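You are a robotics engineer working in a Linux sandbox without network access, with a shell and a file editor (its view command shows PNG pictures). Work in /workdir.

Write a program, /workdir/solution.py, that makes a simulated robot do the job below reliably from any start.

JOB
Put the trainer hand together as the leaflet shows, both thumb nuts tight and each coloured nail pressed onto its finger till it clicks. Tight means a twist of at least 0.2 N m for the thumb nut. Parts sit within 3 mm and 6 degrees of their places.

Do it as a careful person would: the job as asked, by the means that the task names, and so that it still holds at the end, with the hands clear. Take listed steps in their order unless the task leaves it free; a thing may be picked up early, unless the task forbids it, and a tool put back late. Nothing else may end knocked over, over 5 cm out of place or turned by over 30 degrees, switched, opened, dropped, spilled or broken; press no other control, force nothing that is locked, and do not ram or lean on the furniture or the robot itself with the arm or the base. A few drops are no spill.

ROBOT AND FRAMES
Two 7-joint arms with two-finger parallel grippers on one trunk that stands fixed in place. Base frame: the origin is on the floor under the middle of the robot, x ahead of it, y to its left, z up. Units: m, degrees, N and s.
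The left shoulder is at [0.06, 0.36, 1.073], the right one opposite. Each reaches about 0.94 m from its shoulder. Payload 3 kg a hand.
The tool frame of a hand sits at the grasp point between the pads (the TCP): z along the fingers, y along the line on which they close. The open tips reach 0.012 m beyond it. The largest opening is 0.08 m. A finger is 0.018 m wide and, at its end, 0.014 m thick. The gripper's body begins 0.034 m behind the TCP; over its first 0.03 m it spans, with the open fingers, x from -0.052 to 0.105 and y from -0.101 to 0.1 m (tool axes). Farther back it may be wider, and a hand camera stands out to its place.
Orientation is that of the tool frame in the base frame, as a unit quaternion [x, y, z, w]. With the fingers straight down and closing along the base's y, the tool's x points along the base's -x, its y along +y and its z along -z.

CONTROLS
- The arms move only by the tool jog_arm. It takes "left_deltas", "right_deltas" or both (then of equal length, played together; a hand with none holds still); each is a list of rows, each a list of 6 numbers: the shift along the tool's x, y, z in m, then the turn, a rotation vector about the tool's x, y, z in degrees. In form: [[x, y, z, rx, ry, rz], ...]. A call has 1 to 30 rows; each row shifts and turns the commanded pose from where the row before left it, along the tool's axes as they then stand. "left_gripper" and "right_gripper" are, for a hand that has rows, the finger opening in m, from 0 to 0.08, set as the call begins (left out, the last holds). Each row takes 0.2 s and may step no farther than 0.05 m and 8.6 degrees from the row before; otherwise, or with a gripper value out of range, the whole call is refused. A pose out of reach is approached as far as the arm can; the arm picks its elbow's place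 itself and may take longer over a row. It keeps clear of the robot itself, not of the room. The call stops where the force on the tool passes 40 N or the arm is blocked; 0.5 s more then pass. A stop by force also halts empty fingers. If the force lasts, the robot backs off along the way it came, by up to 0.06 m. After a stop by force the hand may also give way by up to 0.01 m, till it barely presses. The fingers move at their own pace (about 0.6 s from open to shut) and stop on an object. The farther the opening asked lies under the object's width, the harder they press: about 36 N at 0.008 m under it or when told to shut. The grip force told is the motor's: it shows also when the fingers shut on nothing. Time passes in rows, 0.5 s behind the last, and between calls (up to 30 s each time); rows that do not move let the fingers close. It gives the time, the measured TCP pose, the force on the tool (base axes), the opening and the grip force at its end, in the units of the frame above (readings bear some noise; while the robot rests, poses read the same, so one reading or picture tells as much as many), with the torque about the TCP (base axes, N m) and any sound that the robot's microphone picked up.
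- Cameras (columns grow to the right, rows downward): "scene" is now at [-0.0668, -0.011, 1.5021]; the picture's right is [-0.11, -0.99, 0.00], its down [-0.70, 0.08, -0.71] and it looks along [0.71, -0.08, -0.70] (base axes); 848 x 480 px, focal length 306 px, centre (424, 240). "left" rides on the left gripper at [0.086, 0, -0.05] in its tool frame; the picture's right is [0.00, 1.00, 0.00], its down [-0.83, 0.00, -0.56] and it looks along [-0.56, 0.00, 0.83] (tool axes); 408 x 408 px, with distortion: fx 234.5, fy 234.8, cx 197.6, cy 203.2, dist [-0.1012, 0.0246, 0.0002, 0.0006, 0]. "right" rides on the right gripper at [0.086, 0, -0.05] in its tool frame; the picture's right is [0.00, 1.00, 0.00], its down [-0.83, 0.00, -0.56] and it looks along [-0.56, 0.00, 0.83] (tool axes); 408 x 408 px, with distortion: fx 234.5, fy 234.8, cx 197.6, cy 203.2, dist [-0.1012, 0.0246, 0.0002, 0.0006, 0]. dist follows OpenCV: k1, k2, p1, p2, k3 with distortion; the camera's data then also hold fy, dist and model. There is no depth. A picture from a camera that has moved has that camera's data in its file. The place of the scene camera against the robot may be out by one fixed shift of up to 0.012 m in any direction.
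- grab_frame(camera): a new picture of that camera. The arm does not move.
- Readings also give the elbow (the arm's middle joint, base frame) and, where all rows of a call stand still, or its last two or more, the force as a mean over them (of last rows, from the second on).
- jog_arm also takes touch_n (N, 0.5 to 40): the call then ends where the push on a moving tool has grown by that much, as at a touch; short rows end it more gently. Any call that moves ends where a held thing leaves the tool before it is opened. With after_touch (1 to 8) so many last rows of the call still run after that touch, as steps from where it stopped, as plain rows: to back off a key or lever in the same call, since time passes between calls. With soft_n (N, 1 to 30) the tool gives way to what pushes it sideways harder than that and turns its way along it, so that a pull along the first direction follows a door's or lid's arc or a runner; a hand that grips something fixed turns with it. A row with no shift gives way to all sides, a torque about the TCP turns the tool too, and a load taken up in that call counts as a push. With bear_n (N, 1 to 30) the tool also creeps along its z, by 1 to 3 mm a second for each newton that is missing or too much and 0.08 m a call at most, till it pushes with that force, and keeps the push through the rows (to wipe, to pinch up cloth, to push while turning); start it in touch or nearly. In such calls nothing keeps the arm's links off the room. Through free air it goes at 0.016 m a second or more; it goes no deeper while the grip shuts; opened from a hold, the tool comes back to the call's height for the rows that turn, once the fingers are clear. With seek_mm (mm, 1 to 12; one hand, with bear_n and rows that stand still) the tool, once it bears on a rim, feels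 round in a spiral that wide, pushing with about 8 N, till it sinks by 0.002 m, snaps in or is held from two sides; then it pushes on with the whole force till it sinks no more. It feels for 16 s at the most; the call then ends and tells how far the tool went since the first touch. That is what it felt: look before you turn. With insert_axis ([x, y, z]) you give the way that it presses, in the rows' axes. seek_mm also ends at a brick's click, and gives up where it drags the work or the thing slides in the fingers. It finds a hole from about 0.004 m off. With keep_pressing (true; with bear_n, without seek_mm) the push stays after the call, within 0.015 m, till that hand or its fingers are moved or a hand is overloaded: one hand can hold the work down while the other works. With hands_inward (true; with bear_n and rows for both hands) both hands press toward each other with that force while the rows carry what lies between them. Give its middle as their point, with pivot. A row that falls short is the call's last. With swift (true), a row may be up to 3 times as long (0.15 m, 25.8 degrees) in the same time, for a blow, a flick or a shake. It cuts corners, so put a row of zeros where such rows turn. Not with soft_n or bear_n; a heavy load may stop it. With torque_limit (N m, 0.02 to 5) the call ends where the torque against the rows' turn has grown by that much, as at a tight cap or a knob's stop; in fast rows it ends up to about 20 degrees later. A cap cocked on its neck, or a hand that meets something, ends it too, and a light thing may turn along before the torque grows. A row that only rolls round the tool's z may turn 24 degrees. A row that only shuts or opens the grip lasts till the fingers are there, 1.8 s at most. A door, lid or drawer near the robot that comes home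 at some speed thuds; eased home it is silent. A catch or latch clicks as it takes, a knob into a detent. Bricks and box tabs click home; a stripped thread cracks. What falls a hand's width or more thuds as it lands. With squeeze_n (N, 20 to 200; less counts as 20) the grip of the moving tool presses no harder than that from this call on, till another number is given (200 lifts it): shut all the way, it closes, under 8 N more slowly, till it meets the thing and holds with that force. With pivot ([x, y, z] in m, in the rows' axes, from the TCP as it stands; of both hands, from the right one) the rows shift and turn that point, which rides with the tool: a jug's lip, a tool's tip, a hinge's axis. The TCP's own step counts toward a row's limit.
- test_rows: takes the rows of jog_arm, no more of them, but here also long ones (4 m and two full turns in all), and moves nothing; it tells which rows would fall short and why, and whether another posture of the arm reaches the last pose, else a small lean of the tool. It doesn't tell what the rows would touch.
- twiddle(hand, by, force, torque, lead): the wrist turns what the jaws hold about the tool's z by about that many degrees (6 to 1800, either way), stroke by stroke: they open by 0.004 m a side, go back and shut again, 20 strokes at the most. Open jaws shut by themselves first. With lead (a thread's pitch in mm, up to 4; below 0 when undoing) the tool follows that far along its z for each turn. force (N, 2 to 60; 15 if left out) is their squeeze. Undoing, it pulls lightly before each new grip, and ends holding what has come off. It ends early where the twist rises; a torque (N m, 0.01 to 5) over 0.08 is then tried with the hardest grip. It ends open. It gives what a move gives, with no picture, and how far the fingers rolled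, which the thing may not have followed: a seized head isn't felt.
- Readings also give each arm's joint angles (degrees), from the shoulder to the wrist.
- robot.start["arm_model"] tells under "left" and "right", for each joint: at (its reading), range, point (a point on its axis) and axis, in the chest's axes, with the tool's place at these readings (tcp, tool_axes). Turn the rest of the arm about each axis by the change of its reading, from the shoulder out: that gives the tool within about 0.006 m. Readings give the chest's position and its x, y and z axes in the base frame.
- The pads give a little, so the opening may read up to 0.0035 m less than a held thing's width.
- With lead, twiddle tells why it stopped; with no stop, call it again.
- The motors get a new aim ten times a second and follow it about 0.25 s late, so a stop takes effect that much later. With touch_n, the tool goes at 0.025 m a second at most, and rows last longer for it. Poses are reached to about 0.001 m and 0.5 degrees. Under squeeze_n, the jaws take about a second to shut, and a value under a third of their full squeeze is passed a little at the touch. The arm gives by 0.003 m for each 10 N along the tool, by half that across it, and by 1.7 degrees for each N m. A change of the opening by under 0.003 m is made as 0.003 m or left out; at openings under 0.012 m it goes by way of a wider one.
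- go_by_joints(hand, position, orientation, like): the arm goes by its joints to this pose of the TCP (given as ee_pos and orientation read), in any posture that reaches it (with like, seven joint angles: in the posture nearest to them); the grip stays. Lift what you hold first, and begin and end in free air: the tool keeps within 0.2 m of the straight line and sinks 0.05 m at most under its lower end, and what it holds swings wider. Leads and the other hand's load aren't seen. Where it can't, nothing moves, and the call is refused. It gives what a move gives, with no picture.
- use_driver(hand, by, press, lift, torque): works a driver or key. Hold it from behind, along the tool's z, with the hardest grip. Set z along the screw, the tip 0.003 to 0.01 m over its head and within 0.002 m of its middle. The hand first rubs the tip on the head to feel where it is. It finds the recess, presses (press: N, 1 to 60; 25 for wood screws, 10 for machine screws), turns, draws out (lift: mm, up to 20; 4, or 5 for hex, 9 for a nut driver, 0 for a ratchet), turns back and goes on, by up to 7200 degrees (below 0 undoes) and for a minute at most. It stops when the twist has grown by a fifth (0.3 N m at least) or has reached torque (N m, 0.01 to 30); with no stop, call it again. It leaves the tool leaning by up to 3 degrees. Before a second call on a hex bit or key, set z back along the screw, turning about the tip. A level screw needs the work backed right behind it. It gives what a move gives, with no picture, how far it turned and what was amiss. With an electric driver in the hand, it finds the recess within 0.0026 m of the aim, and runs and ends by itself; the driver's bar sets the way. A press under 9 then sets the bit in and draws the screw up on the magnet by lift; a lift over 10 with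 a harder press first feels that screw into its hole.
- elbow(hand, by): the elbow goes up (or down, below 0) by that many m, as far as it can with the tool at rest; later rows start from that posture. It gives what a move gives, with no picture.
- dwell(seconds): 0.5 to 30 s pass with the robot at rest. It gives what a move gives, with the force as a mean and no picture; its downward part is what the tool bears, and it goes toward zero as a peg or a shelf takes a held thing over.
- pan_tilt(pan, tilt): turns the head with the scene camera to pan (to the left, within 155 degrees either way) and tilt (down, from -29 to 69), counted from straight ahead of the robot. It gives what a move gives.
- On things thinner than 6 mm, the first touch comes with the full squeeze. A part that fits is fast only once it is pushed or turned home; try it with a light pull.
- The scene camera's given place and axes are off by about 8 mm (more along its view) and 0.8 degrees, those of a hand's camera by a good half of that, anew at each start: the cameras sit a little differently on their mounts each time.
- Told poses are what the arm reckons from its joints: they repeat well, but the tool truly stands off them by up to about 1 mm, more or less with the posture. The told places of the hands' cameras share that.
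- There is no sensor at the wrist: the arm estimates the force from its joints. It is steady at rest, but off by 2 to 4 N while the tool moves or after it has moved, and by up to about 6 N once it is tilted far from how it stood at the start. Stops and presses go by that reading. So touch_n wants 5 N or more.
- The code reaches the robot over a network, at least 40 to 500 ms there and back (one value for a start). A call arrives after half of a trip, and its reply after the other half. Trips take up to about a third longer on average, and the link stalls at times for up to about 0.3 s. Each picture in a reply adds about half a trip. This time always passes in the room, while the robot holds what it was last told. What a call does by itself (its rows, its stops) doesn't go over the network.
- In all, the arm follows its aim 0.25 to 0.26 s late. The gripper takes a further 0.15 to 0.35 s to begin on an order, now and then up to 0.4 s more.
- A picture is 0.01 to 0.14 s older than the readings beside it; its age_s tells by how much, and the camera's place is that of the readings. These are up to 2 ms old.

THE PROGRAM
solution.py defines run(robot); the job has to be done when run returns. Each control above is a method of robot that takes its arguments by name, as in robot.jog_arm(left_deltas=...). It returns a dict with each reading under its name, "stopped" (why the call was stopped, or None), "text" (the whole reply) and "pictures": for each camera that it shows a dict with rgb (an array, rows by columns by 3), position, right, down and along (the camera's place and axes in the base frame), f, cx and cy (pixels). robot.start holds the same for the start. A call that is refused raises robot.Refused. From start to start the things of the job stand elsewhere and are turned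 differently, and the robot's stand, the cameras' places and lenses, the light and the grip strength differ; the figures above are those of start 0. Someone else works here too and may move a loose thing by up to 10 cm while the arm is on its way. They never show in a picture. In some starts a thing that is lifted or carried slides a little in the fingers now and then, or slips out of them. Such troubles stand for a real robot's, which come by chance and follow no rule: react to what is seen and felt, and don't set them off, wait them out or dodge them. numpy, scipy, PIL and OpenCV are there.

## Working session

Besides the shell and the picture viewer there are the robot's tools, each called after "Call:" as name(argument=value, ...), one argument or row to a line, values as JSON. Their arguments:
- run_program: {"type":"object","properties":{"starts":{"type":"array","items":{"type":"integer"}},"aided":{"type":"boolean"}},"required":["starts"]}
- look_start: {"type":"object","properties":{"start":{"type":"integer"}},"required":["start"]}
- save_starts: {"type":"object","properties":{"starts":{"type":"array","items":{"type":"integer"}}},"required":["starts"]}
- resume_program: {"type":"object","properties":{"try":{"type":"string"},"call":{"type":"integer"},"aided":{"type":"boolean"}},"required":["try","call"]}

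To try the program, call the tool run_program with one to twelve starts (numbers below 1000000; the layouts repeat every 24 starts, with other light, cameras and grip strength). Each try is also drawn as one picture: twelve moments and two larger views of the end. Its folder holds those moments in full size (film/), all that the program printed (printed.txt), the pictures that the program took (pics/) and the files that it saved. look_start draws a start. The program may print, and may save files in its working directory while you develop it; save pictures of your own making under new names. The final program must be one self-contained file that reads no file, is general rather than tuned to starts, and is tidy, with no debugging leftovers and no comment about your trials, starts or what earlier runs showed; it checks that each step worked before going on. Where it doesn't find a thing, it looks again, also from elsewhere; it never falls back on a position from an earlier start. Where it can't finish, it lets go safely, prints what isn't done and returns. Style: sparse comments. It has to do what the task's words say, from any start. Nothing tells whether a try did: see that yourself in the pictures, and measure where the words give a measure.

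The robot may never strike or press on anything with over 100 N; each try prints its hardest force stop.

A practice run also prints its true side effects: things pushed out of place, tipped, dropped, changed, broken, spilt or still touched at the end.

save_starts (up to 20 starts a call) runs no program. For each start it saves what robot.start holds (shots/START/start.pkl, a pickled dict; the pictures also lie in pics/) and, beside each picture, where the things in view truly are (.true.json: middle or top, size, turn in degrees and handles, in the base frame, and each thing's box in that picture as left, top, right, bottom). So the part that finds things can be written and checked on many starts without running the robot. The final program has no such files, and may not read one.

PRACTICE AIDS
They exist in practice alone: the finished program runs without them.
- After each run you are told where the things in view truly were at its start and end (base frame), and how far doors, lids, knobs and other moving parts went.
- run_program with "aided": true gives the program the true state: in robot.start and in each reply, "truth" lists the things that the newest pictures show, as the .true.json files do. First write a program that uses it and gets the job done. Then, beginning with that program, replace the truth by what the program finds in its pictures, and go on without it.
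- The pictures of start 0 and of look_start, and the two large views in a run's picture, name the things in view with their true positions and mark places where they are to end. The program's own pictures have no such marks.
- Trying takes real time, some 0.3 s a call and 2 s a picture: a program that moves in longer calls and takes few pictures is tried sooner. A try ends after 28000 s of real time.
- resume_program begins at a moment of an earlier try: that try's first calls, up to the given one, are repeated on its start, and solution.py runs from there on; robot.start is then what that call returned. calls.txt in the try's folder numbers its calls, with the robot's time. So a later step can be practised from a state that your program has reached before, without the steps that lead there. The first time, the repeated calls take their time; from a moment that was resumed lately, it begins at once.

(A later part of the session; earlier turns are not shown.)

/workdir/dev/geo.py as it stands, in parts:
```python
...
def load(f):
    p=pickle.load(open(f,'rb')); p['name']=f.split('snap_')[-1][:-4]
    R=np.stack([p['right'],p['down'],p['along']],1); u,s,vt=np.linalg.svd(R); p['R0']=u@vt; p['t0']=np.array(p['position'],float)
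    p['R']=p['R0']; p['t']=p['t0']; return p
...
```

```bash
cd /workdir; cat > dev/mv.py <<'E'
# calls at which a thing's true place changed: RUN A B key
import pickle,sys,numpy as np
d=pickle.load(open(f'runs/{sys.argv[1]}/rec.pkl','rb')); last=None
for i in range(int(sys.argv[2])-1,int(sys.argv[3])):
    name,k,r=d['rec'][i]; h='left' if 'left_deltas' in k else k.get('hand','right')
    s=' '.join('%s y%d t%d'%(tuple(int(round(v*1000)) for v in t['centre']),t['yaw'],t['tilt']) for t in r.get('truth') or [] if sys.argv[4] in t['name'])
    if s and s!=last: print(i+1,name[:4],s,'|',np.round(np.array(r.get(h+'_ee_pos',0))*1000),r.get(h+'_force',''),r.get(h+'_finger_gap',''),r.get('heard') or ''); last=s
E
python3 dev/mv.py 053_start127 1 330 cuff; python3 dev/mv.py 053_start124 1 340 cuff; awk '$1>=425 && $1<=470' runs/053_start125/trace.txt | cut -c1-190; grep -h "limit at 40" runs/053*/trace.txt | cut -c90-200
```

```text
1 jog_ (609, 288, 750) y-86 t180 | [ 500. -451.  980.] [-0.6, 0.6, 0.4] 0.0799 
298 jog_ (609, 288, 751) y-86 t180 | [610. 288. 756.] [0.7, -0.4, -0.7] 0.0598 
299 jog_ (609, 288, 766) y-86 t180 | [610. 288. 772.] [0.1, 0.7, -1.4] 0.0598 
300 jog_ (609, 288, 907) y-86 t180 | [610. 288. 912.] [1.0, 0.2, -0.5] 0.0598 
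301 jog_ (654, 1, 950) y126 t89 | [655.   7. 950.] [2.1, -3.8, 1.0] 0.0598 
302 grab (655, 1, 950) y126 t89 | 0   
303 jog_ (654, 1, 950) y128 t89 | [656. -93. 950.] [-0.7, 0.4, 0.2] 0.0439 
306 jog_ (655, 1, 949) y128 t89 | [655.   7. 950.] [1.2, -3.5, 1.8] 0.0758 
307 jog_ (655, 1, 949) y127 t89 | [655.  87. 950.] [1.9, -4.4, 1.4] 0.0758 
308 jog_ (655, 1, 950) y126 t89 | [500. 450. 980.] [1.4, -0.7, -0.1] 0.0758 
310 jog_ (811, -226, 773) y91 t1 | [ 810. -226.  788.] [0.0, -0.4, 0.1] 0.0272 
311 jog_ (811, -225, 759) y91 t1 | [ 811. -226.  774.] [-0.6, 0.3, 2.6] 0.0272 
312 jog_ (811, -225, 758) y90 t0 | [ 811. -226.  773.] [-1.6, 0.1, 1.2] 0.0343 
322 jog_ (793, -276, 758) y88 t0 | [ 810. -225.  793.] [-0.4, -0.5, 0.7] 0.0721 
1 jog_ (674, 359, 755) y75 t8 | [ 500. -450.  980.] [-0.5, 0.0, 0.0] 0.0801 
288 jog_ (674, 358, 755) y75 t8 | [858. 286. 770.] [0.3, -1.2, 3.0] 0.0516 
311 jog_ (674, 358, 755) y76 t8 | [672. 359. 763.] [1.1, -0.3, 0.8] 0.0597 
312 jog_ (674, 358, 769) y76 t8 | [672. 359. 778.] [1.4, 0.3, 0.4] 0.0597 
313 jog_ (674, 359, 846) y76 t8 | [671. 360. 855.] [1.9, 1.2, 1.3] 0.0597 
314 jog_ (772, -67, 816) y90 t0 | [769. -66. 824.] [1.1, 0.9, -0.2] 0.0597 
315 grab (772, -67, 814) y90 t0 | 0   
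316 jog_ (772, -67, 837) y90 t0 | [769. -67. 845.] [0.2, 0.4, 0.8] 0.0597 
317 jog_ (770, -66, 817) y90 t9 | [766. -66. 825.] [2.4, 2.0, 0.1] 0.0597 
318 jog_ (770, -67, 808) y90 t10 | [766. -67. 816.] [1.0, 0.9, 5.9] 0.0597 
319 jog_ (770, -67, 818) y90 t9 | [766. -66. 825.] [2.2, -1.1, 1.5] 0.0597 
320 jog_ (770, -66, 835) y90 t9 | [766. -66. 842.] [-0.1, 0.9, 0.2] 0.0597 
321 jog_ (770, -66, 818) y90 t9 | [766. -66. 826.] [-0.6, 0.0, 0.7] 0.0597 
323 jog_ (770, -67, 835) y90 t9 | [766. -67. 842.] [0.9, -2.0, 1.2] 0.0597 
324 jog_ (769, -67, 818) y90 t10 | [764. -67. 825.] [1.7, -0.9, 2.3] 0.0597 
325 jog_ (769, -66, 808) y90 t10 | [765. -66. 816.] [0.8, 0.2, 5.1] 0.0597 
326 jog_ (769, -66, 818) y90 t10 | [764. -66. 825.] [1.1, -1.1, 0.8] 0.0597 
327 jog_ (769, -66, 850) y90 t10 | [764. -66. 858.] [1.5, -0.3, 1.2] 0.0597 
328 jog_ (630, -198, 773) y0 t11 | [ 630. -197.  783.] [0.9, -0.9, 0.4] 0.0597 
329 jog_ (630, -198, 758) y0 t12 | [ 630. -197.  769.] [0.6, -1.0, 0.7] 0.0597 
330 jog_ (630, -198, 750) y-1 t0 | [ 630. -196.  769.] [0.7, -1.1, 0.8] 0.0657 
334 jog_ (628, -251, 750) y3 t0 | [ 658. -229.  814.] [-0.6, -0.4, -0.6] 0.0801 
335 grab (628, -275, 750) y4 t0 | 0   
 429   919   track_base True score0.62 n946 err(-0.0,-0.2,0.0) yaw-0.4 tilt 0/0
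 429   919  inspect rear nut True score0.65 n219 area190 err(0.5,-0.8,1.1) yaw0.0 tilt 1/0 seat(1.0,8.2,1.4,7.9)
 432   992   ~ twiddle {'by': 1800.0} None  F (1,1,-1) z87.6 gap39.4 [1060.0]
 433  1056   ~ twiddle {'by': 1800.0} None  F (2,1,-2) z87.1 gap37.4 [900.0]
 434  1104   ~ twiddle {'by': 1800.0} the grip shut on nothing  F (2,2,-1) z84.8 gap0.0 [301.0]
 435  1106   ~ twiddle {'by': 1800.0} the jaws are shut, and hold nothing  F (2,2,-1) z84.8 gap0.0 [0.0]
 436  1108   ~ twiddle {'by': 1800.0} the jaws are shut, and hold nothing  F (2,1,-1) z84.8 gap0.0 [0.0]
 438  1111  tighten False
 442  1117   track_base False score0.14 n1015 err(-8.0,-8.2,0.0) yaw-2.4 tilt 0/0
 446  1122   track_base True score0.67 n2068 err(0.8,-0.5,0.0) yaw0.1 tilt 0/0
 450  1126    track_base True score0.62 n924 err(0.0,0.3,0.0) yaw0.1 tilt 0/0
 450  1126   inspect rear nut False score0.47 n127 area116 true (742,24,803)t0 (794,44,808)t0
 450  1126  inspect rear nut False score0.47 n127 area116 true (742,24,803)t0 (794,44,808)t0
 454  1133  inspect rear nut True score0.65 n218 area304 err(0.9,-1.6,-0.5) yaw0.0 tilt 4/0 seat(1.1,0.7,4.1,0.5)
 457  1200   ~ twiddle {'by': 806.2014296411313} the twist at the wrist rose to the torque asked for  F (1,1,-1) z79.1 gap38.6 [428.0]
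 459  1202  tighten True
 463  1206   track_base True score0.61 n949 err(0.4,0.3,0.0) yaw0.2 tilt 0/0
 463  1206  inspect rear nut True score0.42 n217 area-103 err(0.3,-1.3,1.2) yaw0.0 tilt 1/0 seat(1.1,2.3,1.4,6.4)
 463  1206 mount purple nail
 468  1215  inspect purple nail True score0.94 n119 area322 err(-0.8,0.1,-0.0) yaw-0.8 tilt 2/0 at(712,-317,763) gap0.32
0 N (the readings are from after the stop) HEARD snap F (-1,-1,2) z63.5 gap9.9 []
0 N (the readings are from after the stop) HEARD snap F (-1,1,4) z62.4 gap9.6 []
```

```bash
cd /workdir; awk '$1>=229 && $1<=262 || $1>=378 && $1<=390' runs/053_start122/trace.txt | cut -c1-170; python3 dev/mv.py 053_start122 233 242 'medium'; python3 dev/mv.py 053_start122 380 388 'medium'
```

```text
 229   333   put_down at(710,-125,750)
 233   335  inspect ring finger True score0.86 n331 area1229 err(0.5,0.4,-1.9) yaw-90.8 tilt 89/90 at(711,-124,747) gap0.48
 233   335   nudge ring finger r shift(-1,-17,-0) lean0 c0.3
 235   341    ~ jog_arm {'touch_n': 5} row 8 (right hand): touch  F (1,1,0) z29.8 gap0.0 []
 241   347  inspect ring finger True score0.87 n340 area1250 err(0.2,-0.6,0.1) yaw-90.5 tilt 90/90 at(710,-140,749) gap0.41
 241   347   pick ring finger r G(39,-7,7) lean1/90 open12 room3.4 c0.5 unsquare
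 245   351    grasp look score0.82 n401 corr(0.1,0.1,-0.0)
 248   355    grasp gap13.9 F(0,1,-0)
 250   356   look_in_hand score0.85/0.90/0.91 n130 moved(-0.9,-1.4,0.4)(0.5,0.2,1.2) err(-0.5,-0.2,0.7) yaw-106.9 tilt 90/90
 250   356   put_down ring finger r G(40,-7,7) lean1/89 open12 room3.4 c0.5 unsquare
 254   361   put_down at(710,-125,751)
 259   365  inspect ring finger True score0.89 n335 area1254 err(0.2,-0.2,-0.1) yaw-90.0 tilt 90/90 at(711,-125,749) gap0.50
 259   365   nudge ring finger r shift(-1,-17,-0) lean0 c0.3
 261   371    ~ jog_arm {'touch_n': 5} row 8 (right hand): touch  F (0,1,1) z29.7 gap0.0 []
 380   497  inspect ring finger True score0.88 n332 area1252 err(-0.1,-0.2,-1.3) yaw-90.5 tilt 90/90 at(711,-125,748) gap0.50
 380   497   nudge ring finger r shift(-0,-17,0) lean0 c0.3
 382   503    ~ jog_arm {'touch_n': 5} row 8 (right hand): touch  F (1,1,1) z29.7 gap0.0 []
 388   509  inspect ring finger True score0.88 n388 area1393 err(0.5,-0.8,-1.3) yaw-0.8 tilt 0/0 at(710,-143,746) gap0.34
 388   509   pick ring finger r G(61,0,17) lean8/8 open12 room3.1 c3.4
233 grab (710, -124, 749) y178 t90 (640, 62, 781) y-111 t0 | 0   
236 jog_ (710, -139, 749) y128 t90 (640, 62, 781) y-111 t0 | [ 710. -147.  770.] [-0.5, 2.8, 4.8] 0.0 
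237 jog_ (710, -139, 749) y178 t90 (640, 62, 781) y-111 t0 | [ 708. -149.  792.] [0.5, 1.0, 0.2] 0.0 
380 grab (711, -124, 749) y179 t90 (640, 62, 781) y-111 t0 | 0   
383 jog_ (711, -133, 750) y90 t43 (640, 62, 781) y-111 t0 | [ 710. -149.  768.] [1.6, -0.4, 2.6] 0.0 
384 jog_ (710, -142, 748) y89 t0 (640, 62, 781) y-111 t0 | [ 709. -149.  792.] [-0.1, 1.0, 0.0] 0.0 
```

```bash
cd /workdir && ls src dev && wc -l src/*.py && cat src/70_job.py
```

```text
dev:
_replay.py
_state.py
c1.py
e1.py
e10.py
e11.py
e2.py
e3.py
e4.py
e5.py
e6.py
e7.py
e8.py
e9.py
fin.py
fingerfit.py
geo.py
handfit.py
hist.py
lib0.py
m1.py
m2.py
m3.py
m4.py
miss.py
mont.py
mv.py
nailfit.py
nails.py
nc.py
off.py
only.py
poses5.pkl
replay.py
res.py
rp.py
shapes_fit.py
sub.py
sum.py
t1.py
t10.py
t11.py
t12.py
t13.py
t14.py
t15.py
t16.py
t17.py
t18.py
t19.py
t2.py
t20.py
t21.py
t22.py
t23.py
t24.py
t25.py
t26.py
t26b.py
t27.py
t28.py
t29.py
t3.py
t30.py
t31.py
t32.py
t33.py
t34.py
t35.py
t36.py
t37.py
t38.py
t39.py
t4.py
t40.py
t41.py
t42.py
t43.py
t44.py
t45.py
t46.py
t47.py
t48.py
t49.py
t5.py
t50.py
t6.py
t7.py
t8.py
t9.py
tl.py
tl2.py
trace.py
v5.pkl
x1.py
x2.py
x3.py
x4.py
x5.py
x5base.py
x6.py
x6base.py
x7.py
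x8.py
x9.py
xlib.py

src:
00_head.py
10_shapes.py
12_parts.py
20_vision.py
30_search.py
32_scene.py
40_arm.py
50_plan.py
60_moves.py
70_job.py
    86 src/00_head.py
    70 src/10_shapes.py
   112 src/12_parts.py
   306 src/20_vision.py
   110 src/30_search.py
   146 src/32_scene.py
   156 src/40_arm.py
   421 src/50_plan.py
   252 src/60_moves.py
   439 src/70_job.py
  2098 total


# ---------------------------------------------------------------- the job

# Where to feel for a pin, in mm along and across the finger.
PIN_SPOTS = [(0, 0), (1.4, 0), (-1.4, 0), (0, 1.2), (0, -1.2)]


class Job(Workplace):

    def pick(self, hold):
        """Takes a part, after a last look at it, and lifts it clear."""
        arm, part = hold.arm, hold.part
        part.tried.append(hold.G)
        views = self.sight(arm, backed_off(hold.start, 0.028), part.T[:3, 3] if part.host else None, hold.opening)
        others = self.scene.around(part.centre, part.shape, part)
        upright = np.abs(part.T[2, :3])
        sigma = sigmas(2 - (1.3 if len(views) > 1 else 1.9) * upright, 0.1 + 2 * upright)
        fit = Fit([(part.shape, ALONE)], part.T, views, sigma, CLOSE, others)
        shift = put(fit.T, part.shape.centre) - part.centre
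        if fit.count > 40 and (fit.score < 0.35 or np.linalg.norm(shift) > 0.005):
            raise Trouble(f'the {part.name} has moved')
        start = fit.T @ inv(part.T) @ hold.start
        self.grasp(hold, raised(start, -shift[2]))
        hold.G = hold.G @ exp(log(inv(start) @ arm.at) * (1, 0, 1, 0, 1, 0))  # the pads set the rest right
        arm.load, part.last, part.T = hold, part.centre, None
        if arm.go(raised(arm.aim, 0.015), step=0.005, touch_n=15):
            part.T, part.fast = fit.T, part.is_nail
            self.let_go(arm, hold.opening)
            raise Trouble(f'the {part.name} is caught')

    def grasp(self, hold, T):
        arm = hold.arm
        if self.lower(arm, T, backed_off(T, 0.008)) > 0.002:
            arm.fly(backed_off(arm.aim, 0.03))
            raise Blocked(f'something is in the way of the jaws at the {hold.part.name}')
        arm.set_jaws(0)
        if not hold.width - 0.0045 < arm.gap < hold.width + 0.002:
            self.let_go(arm, hold.opening)
            raise Trouble(f'the jaws shut badly on the {hold.part.name}')

    def lower(self, arm, goal, *through, step=0.003):
        """Goes down by touch and leaves the tool unloaded; tells how far above the goal it was stopped."""
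        free = arm.force[2]
        stopped = through and arm.go(*through, step=0.005, touch_n=8) or arm.go(goal, step=step, touch_n=7)
        short = arm.at[2, 3] - goal[2, 3] if stopped else 0
        if stopped:
            self.ease(arm, free)
        return short

    def ease(self, arm, free, spare=0.0007):
        rise = 0.0003 * max(arm.force[2] - free, 0) + spare
        if rise > 0.0006:
            arm.go(raised(arm.aim, rise))

    def press(self, arm, force, free, floor):
        """Presses straight down, step by step, until something clicks or the force is reached."""
        clicks = arm.clicks
        for _ in range(18):
            lack = force - (arm.force[2] - free)
            if arm.clicks > clicks or lack < 1 or arm.at[2, 3] < floor:
                return
            if arm.go(raised(arm.aim, -np.clip(lack / 3000, 0.0008, 0.0025)), rest=2):
                return

    def let_go(self, arm, opening):
        arm.load = None
        arm.set_jaws(opening)
        arm.fly(backed_off(arm.aim, 0.025), step=0.02)

    def look_in_hand(self, hold, view):
        """Measures how the part sits in the jaws; it takes a clearly better fit to believe that it has slid."""
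        shape, closing = hold.part.shape, np.abs(hold.G[:3, 1])
        others, best = self.scene.around(hold.arm.at[:3, 3], shape), None
        for mm, degrees, reaches in ((0.3, 0.5, CLOSE[1:]), (1.5, 5, CLOSE), (5, 6, (12, 8) + CLOSE)):
            sigma = sigmas(mm - (mm - 0.3) * closing, (0.7 if hold.square else 5) + degrees * closing)
            fit = Fit([(shape, ALONE)], inv(hold.G), [view], sigma, reaches, others, put(hold.G, 0.008 * Z), held=True)
            if best is None or fit.score > best.score + (0.03 if best.count > 105 else 0.04 + 7 / max(best.count, 30)):
                best = fit
        if best.score > 0.45:
            hold.G = inv(best.T)

    def plan(self, part, T=None):
        """The best way to take a part straight to its place, if there is one, and all holds on it."""
        relief = self.relief(part)
        part = part if T is None else part.put_at(T)
        options = [holds(arm, part, relief) for arm in self.arms]
        ways = [best_release(held, self.scene.base, relief) for held in options]
        return min(filter(None, ways), key=lambda way: way[1].cost, default=None), sorted(sum(options, []), key=lambda hold: hold.cost)

    def bring(self, part):
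        """Takes a part to its place, or else makes it easier to take."""
        scene, relief = self.scene, self.relief(part)
        way, options = self.plan(part)
        nudge = None if way or (options and part.nudged) else roll_over(scene, self.arms, part, relief)
        if len(part.tried) > 2 or not (nudge or options):
            nudge = draw_clear(scene, self.arms, part, relief) or nudge
        elif not (nudge or way) and options[0].cost > 14:
            nudge = draw_clear(scene, self.arms, part, relief, options[0].cost - 4)
        part.nudged = bool(nudge)
        if nudge:
            self.nudge(part, nudge)
        elif way:
            if self.gauge is not way[0].arm:
                self.check_base(way[0].arm)
            self.pick(way[0])
            self.place(*way)
        elif options:
            hold = self.best_to_right(options)
            self.pick(hold)
            if not hold.square:
                self.look_in_hand(hold, hold.arm.look())
            if needs_turning(hold) and counter_hold(hold, self.other(hold.arm)):
                hold = self.hand_over(hold)
            self.put_down(hold)
        elif not self.slide_base(base_shift(scene, self.arms, part.centre)):
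            raise Lost(f'the jaws cannot get at the {part.name}')

    def nudge(self, part, nudge):
        arm = nudge.arm
        self.travel(arm, raised(nudge.start, 0.012), 0)
        arm.go(raised(nudge.start, -0.003), step=0.002, touch_n=5)
        arm.go(pose(nudge.shift) @ arm.aim, step=0.003, bear_n=5)
        part.T, part.tried = nudge.result, []
        arm.fly(raised(arm.aim, 0.025))

    def best_to_right(self, options):
        """The hold from which a part is best turned upright."""
        options = sorted(options, key=lambda hold: hold.cost + (20 if needs_turning(hold) else 0.12 * max(lean(hold.G) - 23, 0)))
        weighed = set()
        for hold in options:
            kind = (hold.arm.side, *np.round(hold.G[:2, 3] / 0.004), *np.round(hold.G[:2, 0] * 2))
            if kind not in weighed and (not needs_turning(hold) or counter_hold(hold, self.other(hold.arm))):
                return hold
            weighed.add(kind)
        return options[0]

    def hand_over(self, hold):
        """The other arm takes the part from its top."""
        giver, taker = hold.arm, self.other(hold.arm)
        self.travel(giver, giving_pose(giver))
        self.look_in_hand(hold, giver.look())
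        counter = counter_hold(hold, taker)
        if counter is None:
            return hold
        T = giver.at @ inv(hold.G) @ counter.G
        self.travel(taker, T @ pose((0, 0, -0.08)), counter.width + 0.016, alone=False)
        if not taker.go(T, step=0.01, touch_n=10) or apart(taker.at, T)[0] < 0.003:
            taker.set_jaws(0)
        if counter.width - 0.0045 < taker.gap < counter.width + 0.002:
            hold, leaving, opening = counter, giver, hold.width + 0.016
        else:
            leaving, opening = taker, counter.width + 0.016
        leaving.load, hold.arm.load = None, hold
        leaving.set_jaws(opening)
        leaving.fly(leaving.aim @ pose((0, 0, -0.08)), step=0.02)
        hold.part.last = hold.arm.at[:3, 3]
        return hold

    def put_down(self, hold):
        """Leaves a held part on free ground, if possible where it can then be taken straight to its place."""
        arm, part, scene, relief = hold.arm, hold.part, self.scene, self.relief()
        near = put(scene.base, part.seat[:3, 3])
        for upright, margin in ((True, 8), (False, 20), (False, 8)):
            ways = put_downs(hold, flat_places(scene, relief, part.shape, margin), relief, near, upright)
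            if ways:
                break
        else:
            raise Trouble(f'there is no room to put the {part.name} down')
        best, weighed = (np.inf, ways[0]), []
        for way in ways if upright else []:
            if len(weighed) < 24 and way[0].cost + 2 < best[0] and all(np.abs(way[1] - T).max() > 0.045 for T in weighed):
                weighed.append(way[1])
                onward = self.plan(part, way[1])[0]
                best = min(best, (way[0].cost + onward[1].cost if onward else np.inf, way), key=lambda pair: pair[0])
        release, place = best[1]
        T = release.goal @ hold.G
        self.travel(arm, raised(T, 0.014))
        self.lower(arm, T)
        part.T, part.tried = place, []
        self.let_go(arm, hold.width + release.play)

    def take_aim(self, hold, T):
        """Measures a held part and its seat from T; tells whether the seat is about where it was."""
        arm, part, scene = hold.arm, hold.part, self.scene
        views = self.sight(arm, T, put(scene.base, part.seat[:3, 3]) if part.host else None)
        part.last = arm.at[:3, 3]
        self.look_in_hand(hold, views[-1])
        held = cv2.dilate(views[-1].cover([(part.shape.solids, arm.at @ inv(hold.G))]), np.ones((9, 9), np.uint8))
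        for view in views:
            view.open[held > 0] = 0
        if part.host:
            return self.track_host(part, views)
        fit = scene.fit_base(views, sigmas((2, 2, 0.1), (0.02, 0.02, 1)))
        return fit.count < 100 or fit.score > 0.25

    def place(self, hold, release):
        """Puts a held part onto its stud or pin, or drops it onto its peg from just above."""
        arm, part, scene = hold.arm, hold.part, self.scene
        spots, checked = list(PIN_SPOTS) if part.is_finger else [(0, 0)] * 2, False
        for _ in range(len(spots) + 3):
            hover, before = max(part.entry + 0.006 - release.goal[2, 3], 0.004), hold.G
            T = scene.base @ part.seat @ release.goal @ hold.G
            if not self.take_aim(hold, raised(T, 0.028 if part.host else hover)) and not checked:
                self.check_base(self.other(arm))
                checked = True
                continue
            distance, angle = apart(before, hold.G)
            if distance > 0.002 or angle > 3 or checked:
                way = best_release([hold], scene.base, self.relief())
                if way is None:
                    break
                hover, release = max(hover + release.goal[2, 3] - way[1].goal[2, 3], 0.004), way[1]
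            T = scene.base @ part.seat @ flat(*spots.pop(0), 0) @ release.goal @ hold.G
            if part.is_nail:
                arm.poise(T)
            else:
                self.travel(arm, raised(T, hover))
            if part.is_nail or self.thread(hold, T, hover):
                part.T, part.tried = scene.base @ raised(part.seat, THREAD * MM * (part.shape is NUT)), []
                return self.let_go(arm, hold.width + release.play)
            arm.go(raised(T, hover), step=0.005)
            if not spots:
                break
        self.put_down(hold)

    def thread(self, hold, T, hover):
        """Lowers a held part; tells whether its hole has found the stud or pin."""
        arm, free = hold.arm, hold.arm.force[2]
        short = self.lower(arm, T)
        if hold.part.is_finger:
            return max(short, arm.at[2, 3] - T[2, 3]) < 0.0012
        if short > 0.002:
            arm.jog([STILL] * 2, bear_n=8, seek_mm=4, insert_axis=(-arm.aim[2, :3]).tolist())
            self.ease(arm, free, max(T[2, 3] - arm.at[2, 3], 0.0007))
        return arm.at[2, 3] < T[2, 3] + max(hover - 0.010, 0.0025)

    def press_home(self, nail):
        """Presses on a nail that lies on its peg with the shut jaws; tells whether it clicked."""
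        touch = wipe(self.arms, nail, np.zeros(3), nail.T, self.relief(nail))
        if touch is None:
            return False
        arm, clicks = touch.arm, touch.arm.clicks
        self.travel(arm, raised(touch.start, 0.012), 0)
        arm.go(raised(touch.start, 0.003), rest=3)
        self.press(arm, 32, arm.force[2], touch.start[2, 3] - 0.008)
        arm.go(raised(touch.start, 0.025), step=0.01)
        arm.resync()
        return arm.clicks > clicks

    def tighten(self, nut):
        """Runs a nut down its stud; tells whether it came tight."""
        scene = self.scene
        height = max((inv(scene.base @ nut.seat) @ nut.T)[2, 3], 0)

        def grip(arm, tilt):
            middle = put(scene.base @ nut.seat, (height + 0.0087) * Z)
            yaw = heading(middle - arm.shoulder) - 45 * arm.sign
            return pose(middle) @ leaned(arm, middle, tilt, yaw) @ pose((0, 0, -0.0083 + tilt * 0.00008))

        stances = [(arm, tilt) for tilt in range(0, 25, 2) for arm in (self.active, self.other(self.active))]
        arm, tilt = next(((arm, tilt) for arm, tilt in stances if arm.reaches(grip(arm, tilt), 0.003)), (None, 0))
        if arm is None:
            raise Lost(f'the {nut.name} is out of reach')
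        if self.gauge is not arm:
            self.check_base(arm)
        T = grip(arm, tilt)
        self.travel(arm, raised(T, 0.016), 0.038)
        if self.lower(arm, T) > 0.003:
            raise Trouble(f'something is in the way of the jaws at the {nut.name}')
        tight, floor = False, T[2, 3] - height - 0.0018
        for _ in range(5):
            turns = (arm.at[2, 3] - floor) / MM
            if tight or turns < 0.3:
                break
            stopped = arm.call('twiddle', hand=arm.side, by=float(min(360 * turns, 1800)), force=15, torque=0.33, lead=1)
            tight = 'torque asked' in (stopped or '')
            arm.resync()
        nut.T = scene.base @ raised(nut.seat, max(arm.at[2, 3] - floor - 0.0018, 0))
        self.let_go(arm, 0.038)
        return tight

    def misplacement(self, part):
        """How far a part is off its seat: sideways and upward in m, tilted and turned in degrees."""
        off = inv(self.scene.base @ part.seat) @ part.T
        shifts = [put(off, k * part.shape.centre) - k * part.shape.centre for k in range(3 if part.is_finger else 2)]
        headings = heading(np.array([off, inv(self.scene.base @ part.drawn) @ part.T])[:, :3, 0])
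        twist = min((np.abs(wrap(headings - spin)) - (0, 1)).max() for spin in part.shape.spins)
        return max(np.hypot(*shift[:2]) for shift in shifts[:2]), max(shift[2] for shift in shifts), lean(off @ DOWN), twist

    def is_on(self, part):
        """Whether a part sits on its stud, pin or peg, though it may not be fast yet."""
        if part.shape is NUT:
            limits = 0.0048, 0.011, 40, 180
        elif part.is_nail:
            limits = (0.004, 0.005, 25, 10) if part.fast else (0.0018, 0.004, 9, 3.2)
        else:
            limits = 0.0045, 0.003, 25 if part.is_finger else 7, 5
        return bool(np.all(np.less(self.misplacement(part), limits)))

    def settle(self, part):
        part.placed, part.mounted = levelled(inv(self.scene.base) @ part.T, part.drawn[2, 3]), True

    def review(self, part):
        """Measures a mounted part anew; it counts as loose again if it has left its place."""
        for swing in (0, 80):
            part.mounted, part.T = False, self.scene.base @ part.placed
            if self.inspect(part, swing) and self.is_on(part):
                return self.settle(part)

    def mount(self, part):
        """Gets one part into its place, and sees that it is."""
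        pressed = blocked = False
        for _ in range(10):
            try:
                if blocked:
                    blocked = False
                    self.scene.find_parts(self.look_over(OVERVIEW + FURTHER), [p for p in self.scene.parts if not p.mounted])
                self.locate(part)
                if not self.is_on(part) or (pressed and not part.fast):
                    part.fast = pressed = False
                    self.bring(part)
                elif part.shape is NUT and not (part.fast and self.misplacement(part)[1] < 0.003):
                    part.fast = self.tighten(part)
                elif part.is_nail and not part.fast:
                    part.fast, pressed = self.press_home(part), True
                else:
                    return self.settle(part)
            except Trouble as trouble:
                print(trouble)
                self.recover()
                blocked = isinstance(trouble, Blocked)

    def recover(self, tries=3):
        """Frees the arms and puts down what they still hold."""
        try:
            for arm in self.arms:
                if apart(arm.aim, arm.home)[0] > 0.02:
                    arm.go(raised(arm.aim, 0.02), step=0.01)
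            for arm in self.arms:
                if np.abs(arm.joints[[0, 2, 4]]).max() > 130 and not arm.go(raised(arm.aim, max(0.95 - arm.aim[2, 3], 0)), step=0.02):
                    arm.unwind()
            for arm in self.arms:
                if arm.load and self.gauge is None:
                    self.check_base(self.other(arm))
                if arm.load:
                    self.put_down(arm.load)
        except Trouble:
            if tries == 1:
                raise
            self.recover(tries - 1)

    def slide_base(self, shift):
        """Slides the base by a cradle or by what sits on its studs; tells whether that was of any use."""
        scene, relief, options = self.scene, self.relief(), []
        handles = [Part('base', CRADLE, flat(*pin, 0, angle) @ flat(length - CRADLE_FROM_TIP, 0, 0))
                   for pin, angle, length, _, _ in DIGITS.values()]
        handles += [part for part in scene.parts if part.mounted and part.shape in (PALM, BACK, CUFF)]
        for handle in (part.put_at(scene.base @ part.placed) for part in handles):
            lever = abs(np.cross(handle.centre - put(scene.base, BASE.extras[0].centre), unit(shift))[2])
            options += [(hold.cost + lever / 0.008, hold) for arm in self.arms for hold in holds(arm, handle, relief)
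                        if hold.square and arm.reaches(pose(shift) @ hold.start)]
        if np.linalg.norm(shift) < 0.008 or not options:
            return False
        hold = min(options, key=lambda pair: pair[0])[1]
        arm, known = hold.arm, scene.base
        self.check_base(arm)
        if apart(known, scene.base)[0] < 0.005:
            T = scene.base @ inv(known) @ hold.start
            self.travel(arm, backed_off(T, 0.028), hold.opening)
            self.grasp(hold, T)
            arm.go(pose(shift) @ T, step=0.008, touch_n=25)
            scene.base = pose((arm.at[:3, 3] - T[:3, 3]) * (1, 1, 0)) @ scene.base
            self.let_go(arm, hold.opening)
            self.check_base(arm)
        return True

    def draw_base_near(self):
        for _ in range(4):
            try:
                if not self.slide_base(base_shift(self.scene, self.arms)):
                    return
            except Trouble as trouble:
                print(trouble)
                self.recover()
                self.gauge = None

    def do_step(self, parts):
        """Mounts the parts of one of the leaflet's steps; tells whether all are in place."""
        for _ in range(3):
            for part in parts:
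                try:
                    if not part.mounted:
                        self.mount(part)
                except Lost as loss:
                    print(loss)
            for part in parts:
                try:
                    if part.mounted and (part.is_finger or part.is_nail):
                        self.review(part)
                except Trouble as trouble:
                    print(trouble)
                    self.recover()
            if all(part.mounted for part in parts):
                return True
        return False

    def assemble(self):
        self.survey()
        self.draw_base_near()
        for step in self.scene.steps:
            if not self.do_step(step):
                return
        for nail in self.scene.steps[-1]:
            self.review(nail.host)

    def leave(self):
        """Sets down what is still held and takes both hands away."""
        for arm in self.arms:
            try:
                if arm.load:
                    opening = arm.load.width + 0.008
                    self.lower(arm, raised(arm.aim, TABLE - arm.aim[2, 3]), step=0.005)
                    self.let_go(arm, opening)
                self.travel(arm, arm.home, alone=False)
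            except Trouble as trouble:
                print(trouble)
                arm.go(raised(arm.aim, 0.08), step=0.02)


def run(robot):
    job = Job(robot)
    try:
        job.assemble()
    except (Trouble, Lost, robot.Refused) as reason:
        print('Stopped:', reason)
    job.leave()
    left = [part.name for part in job.scene.parts if not part.mounted]
    print('Not done: ' + ', '.join(left) if left else 'The trainer hand is together.')
```

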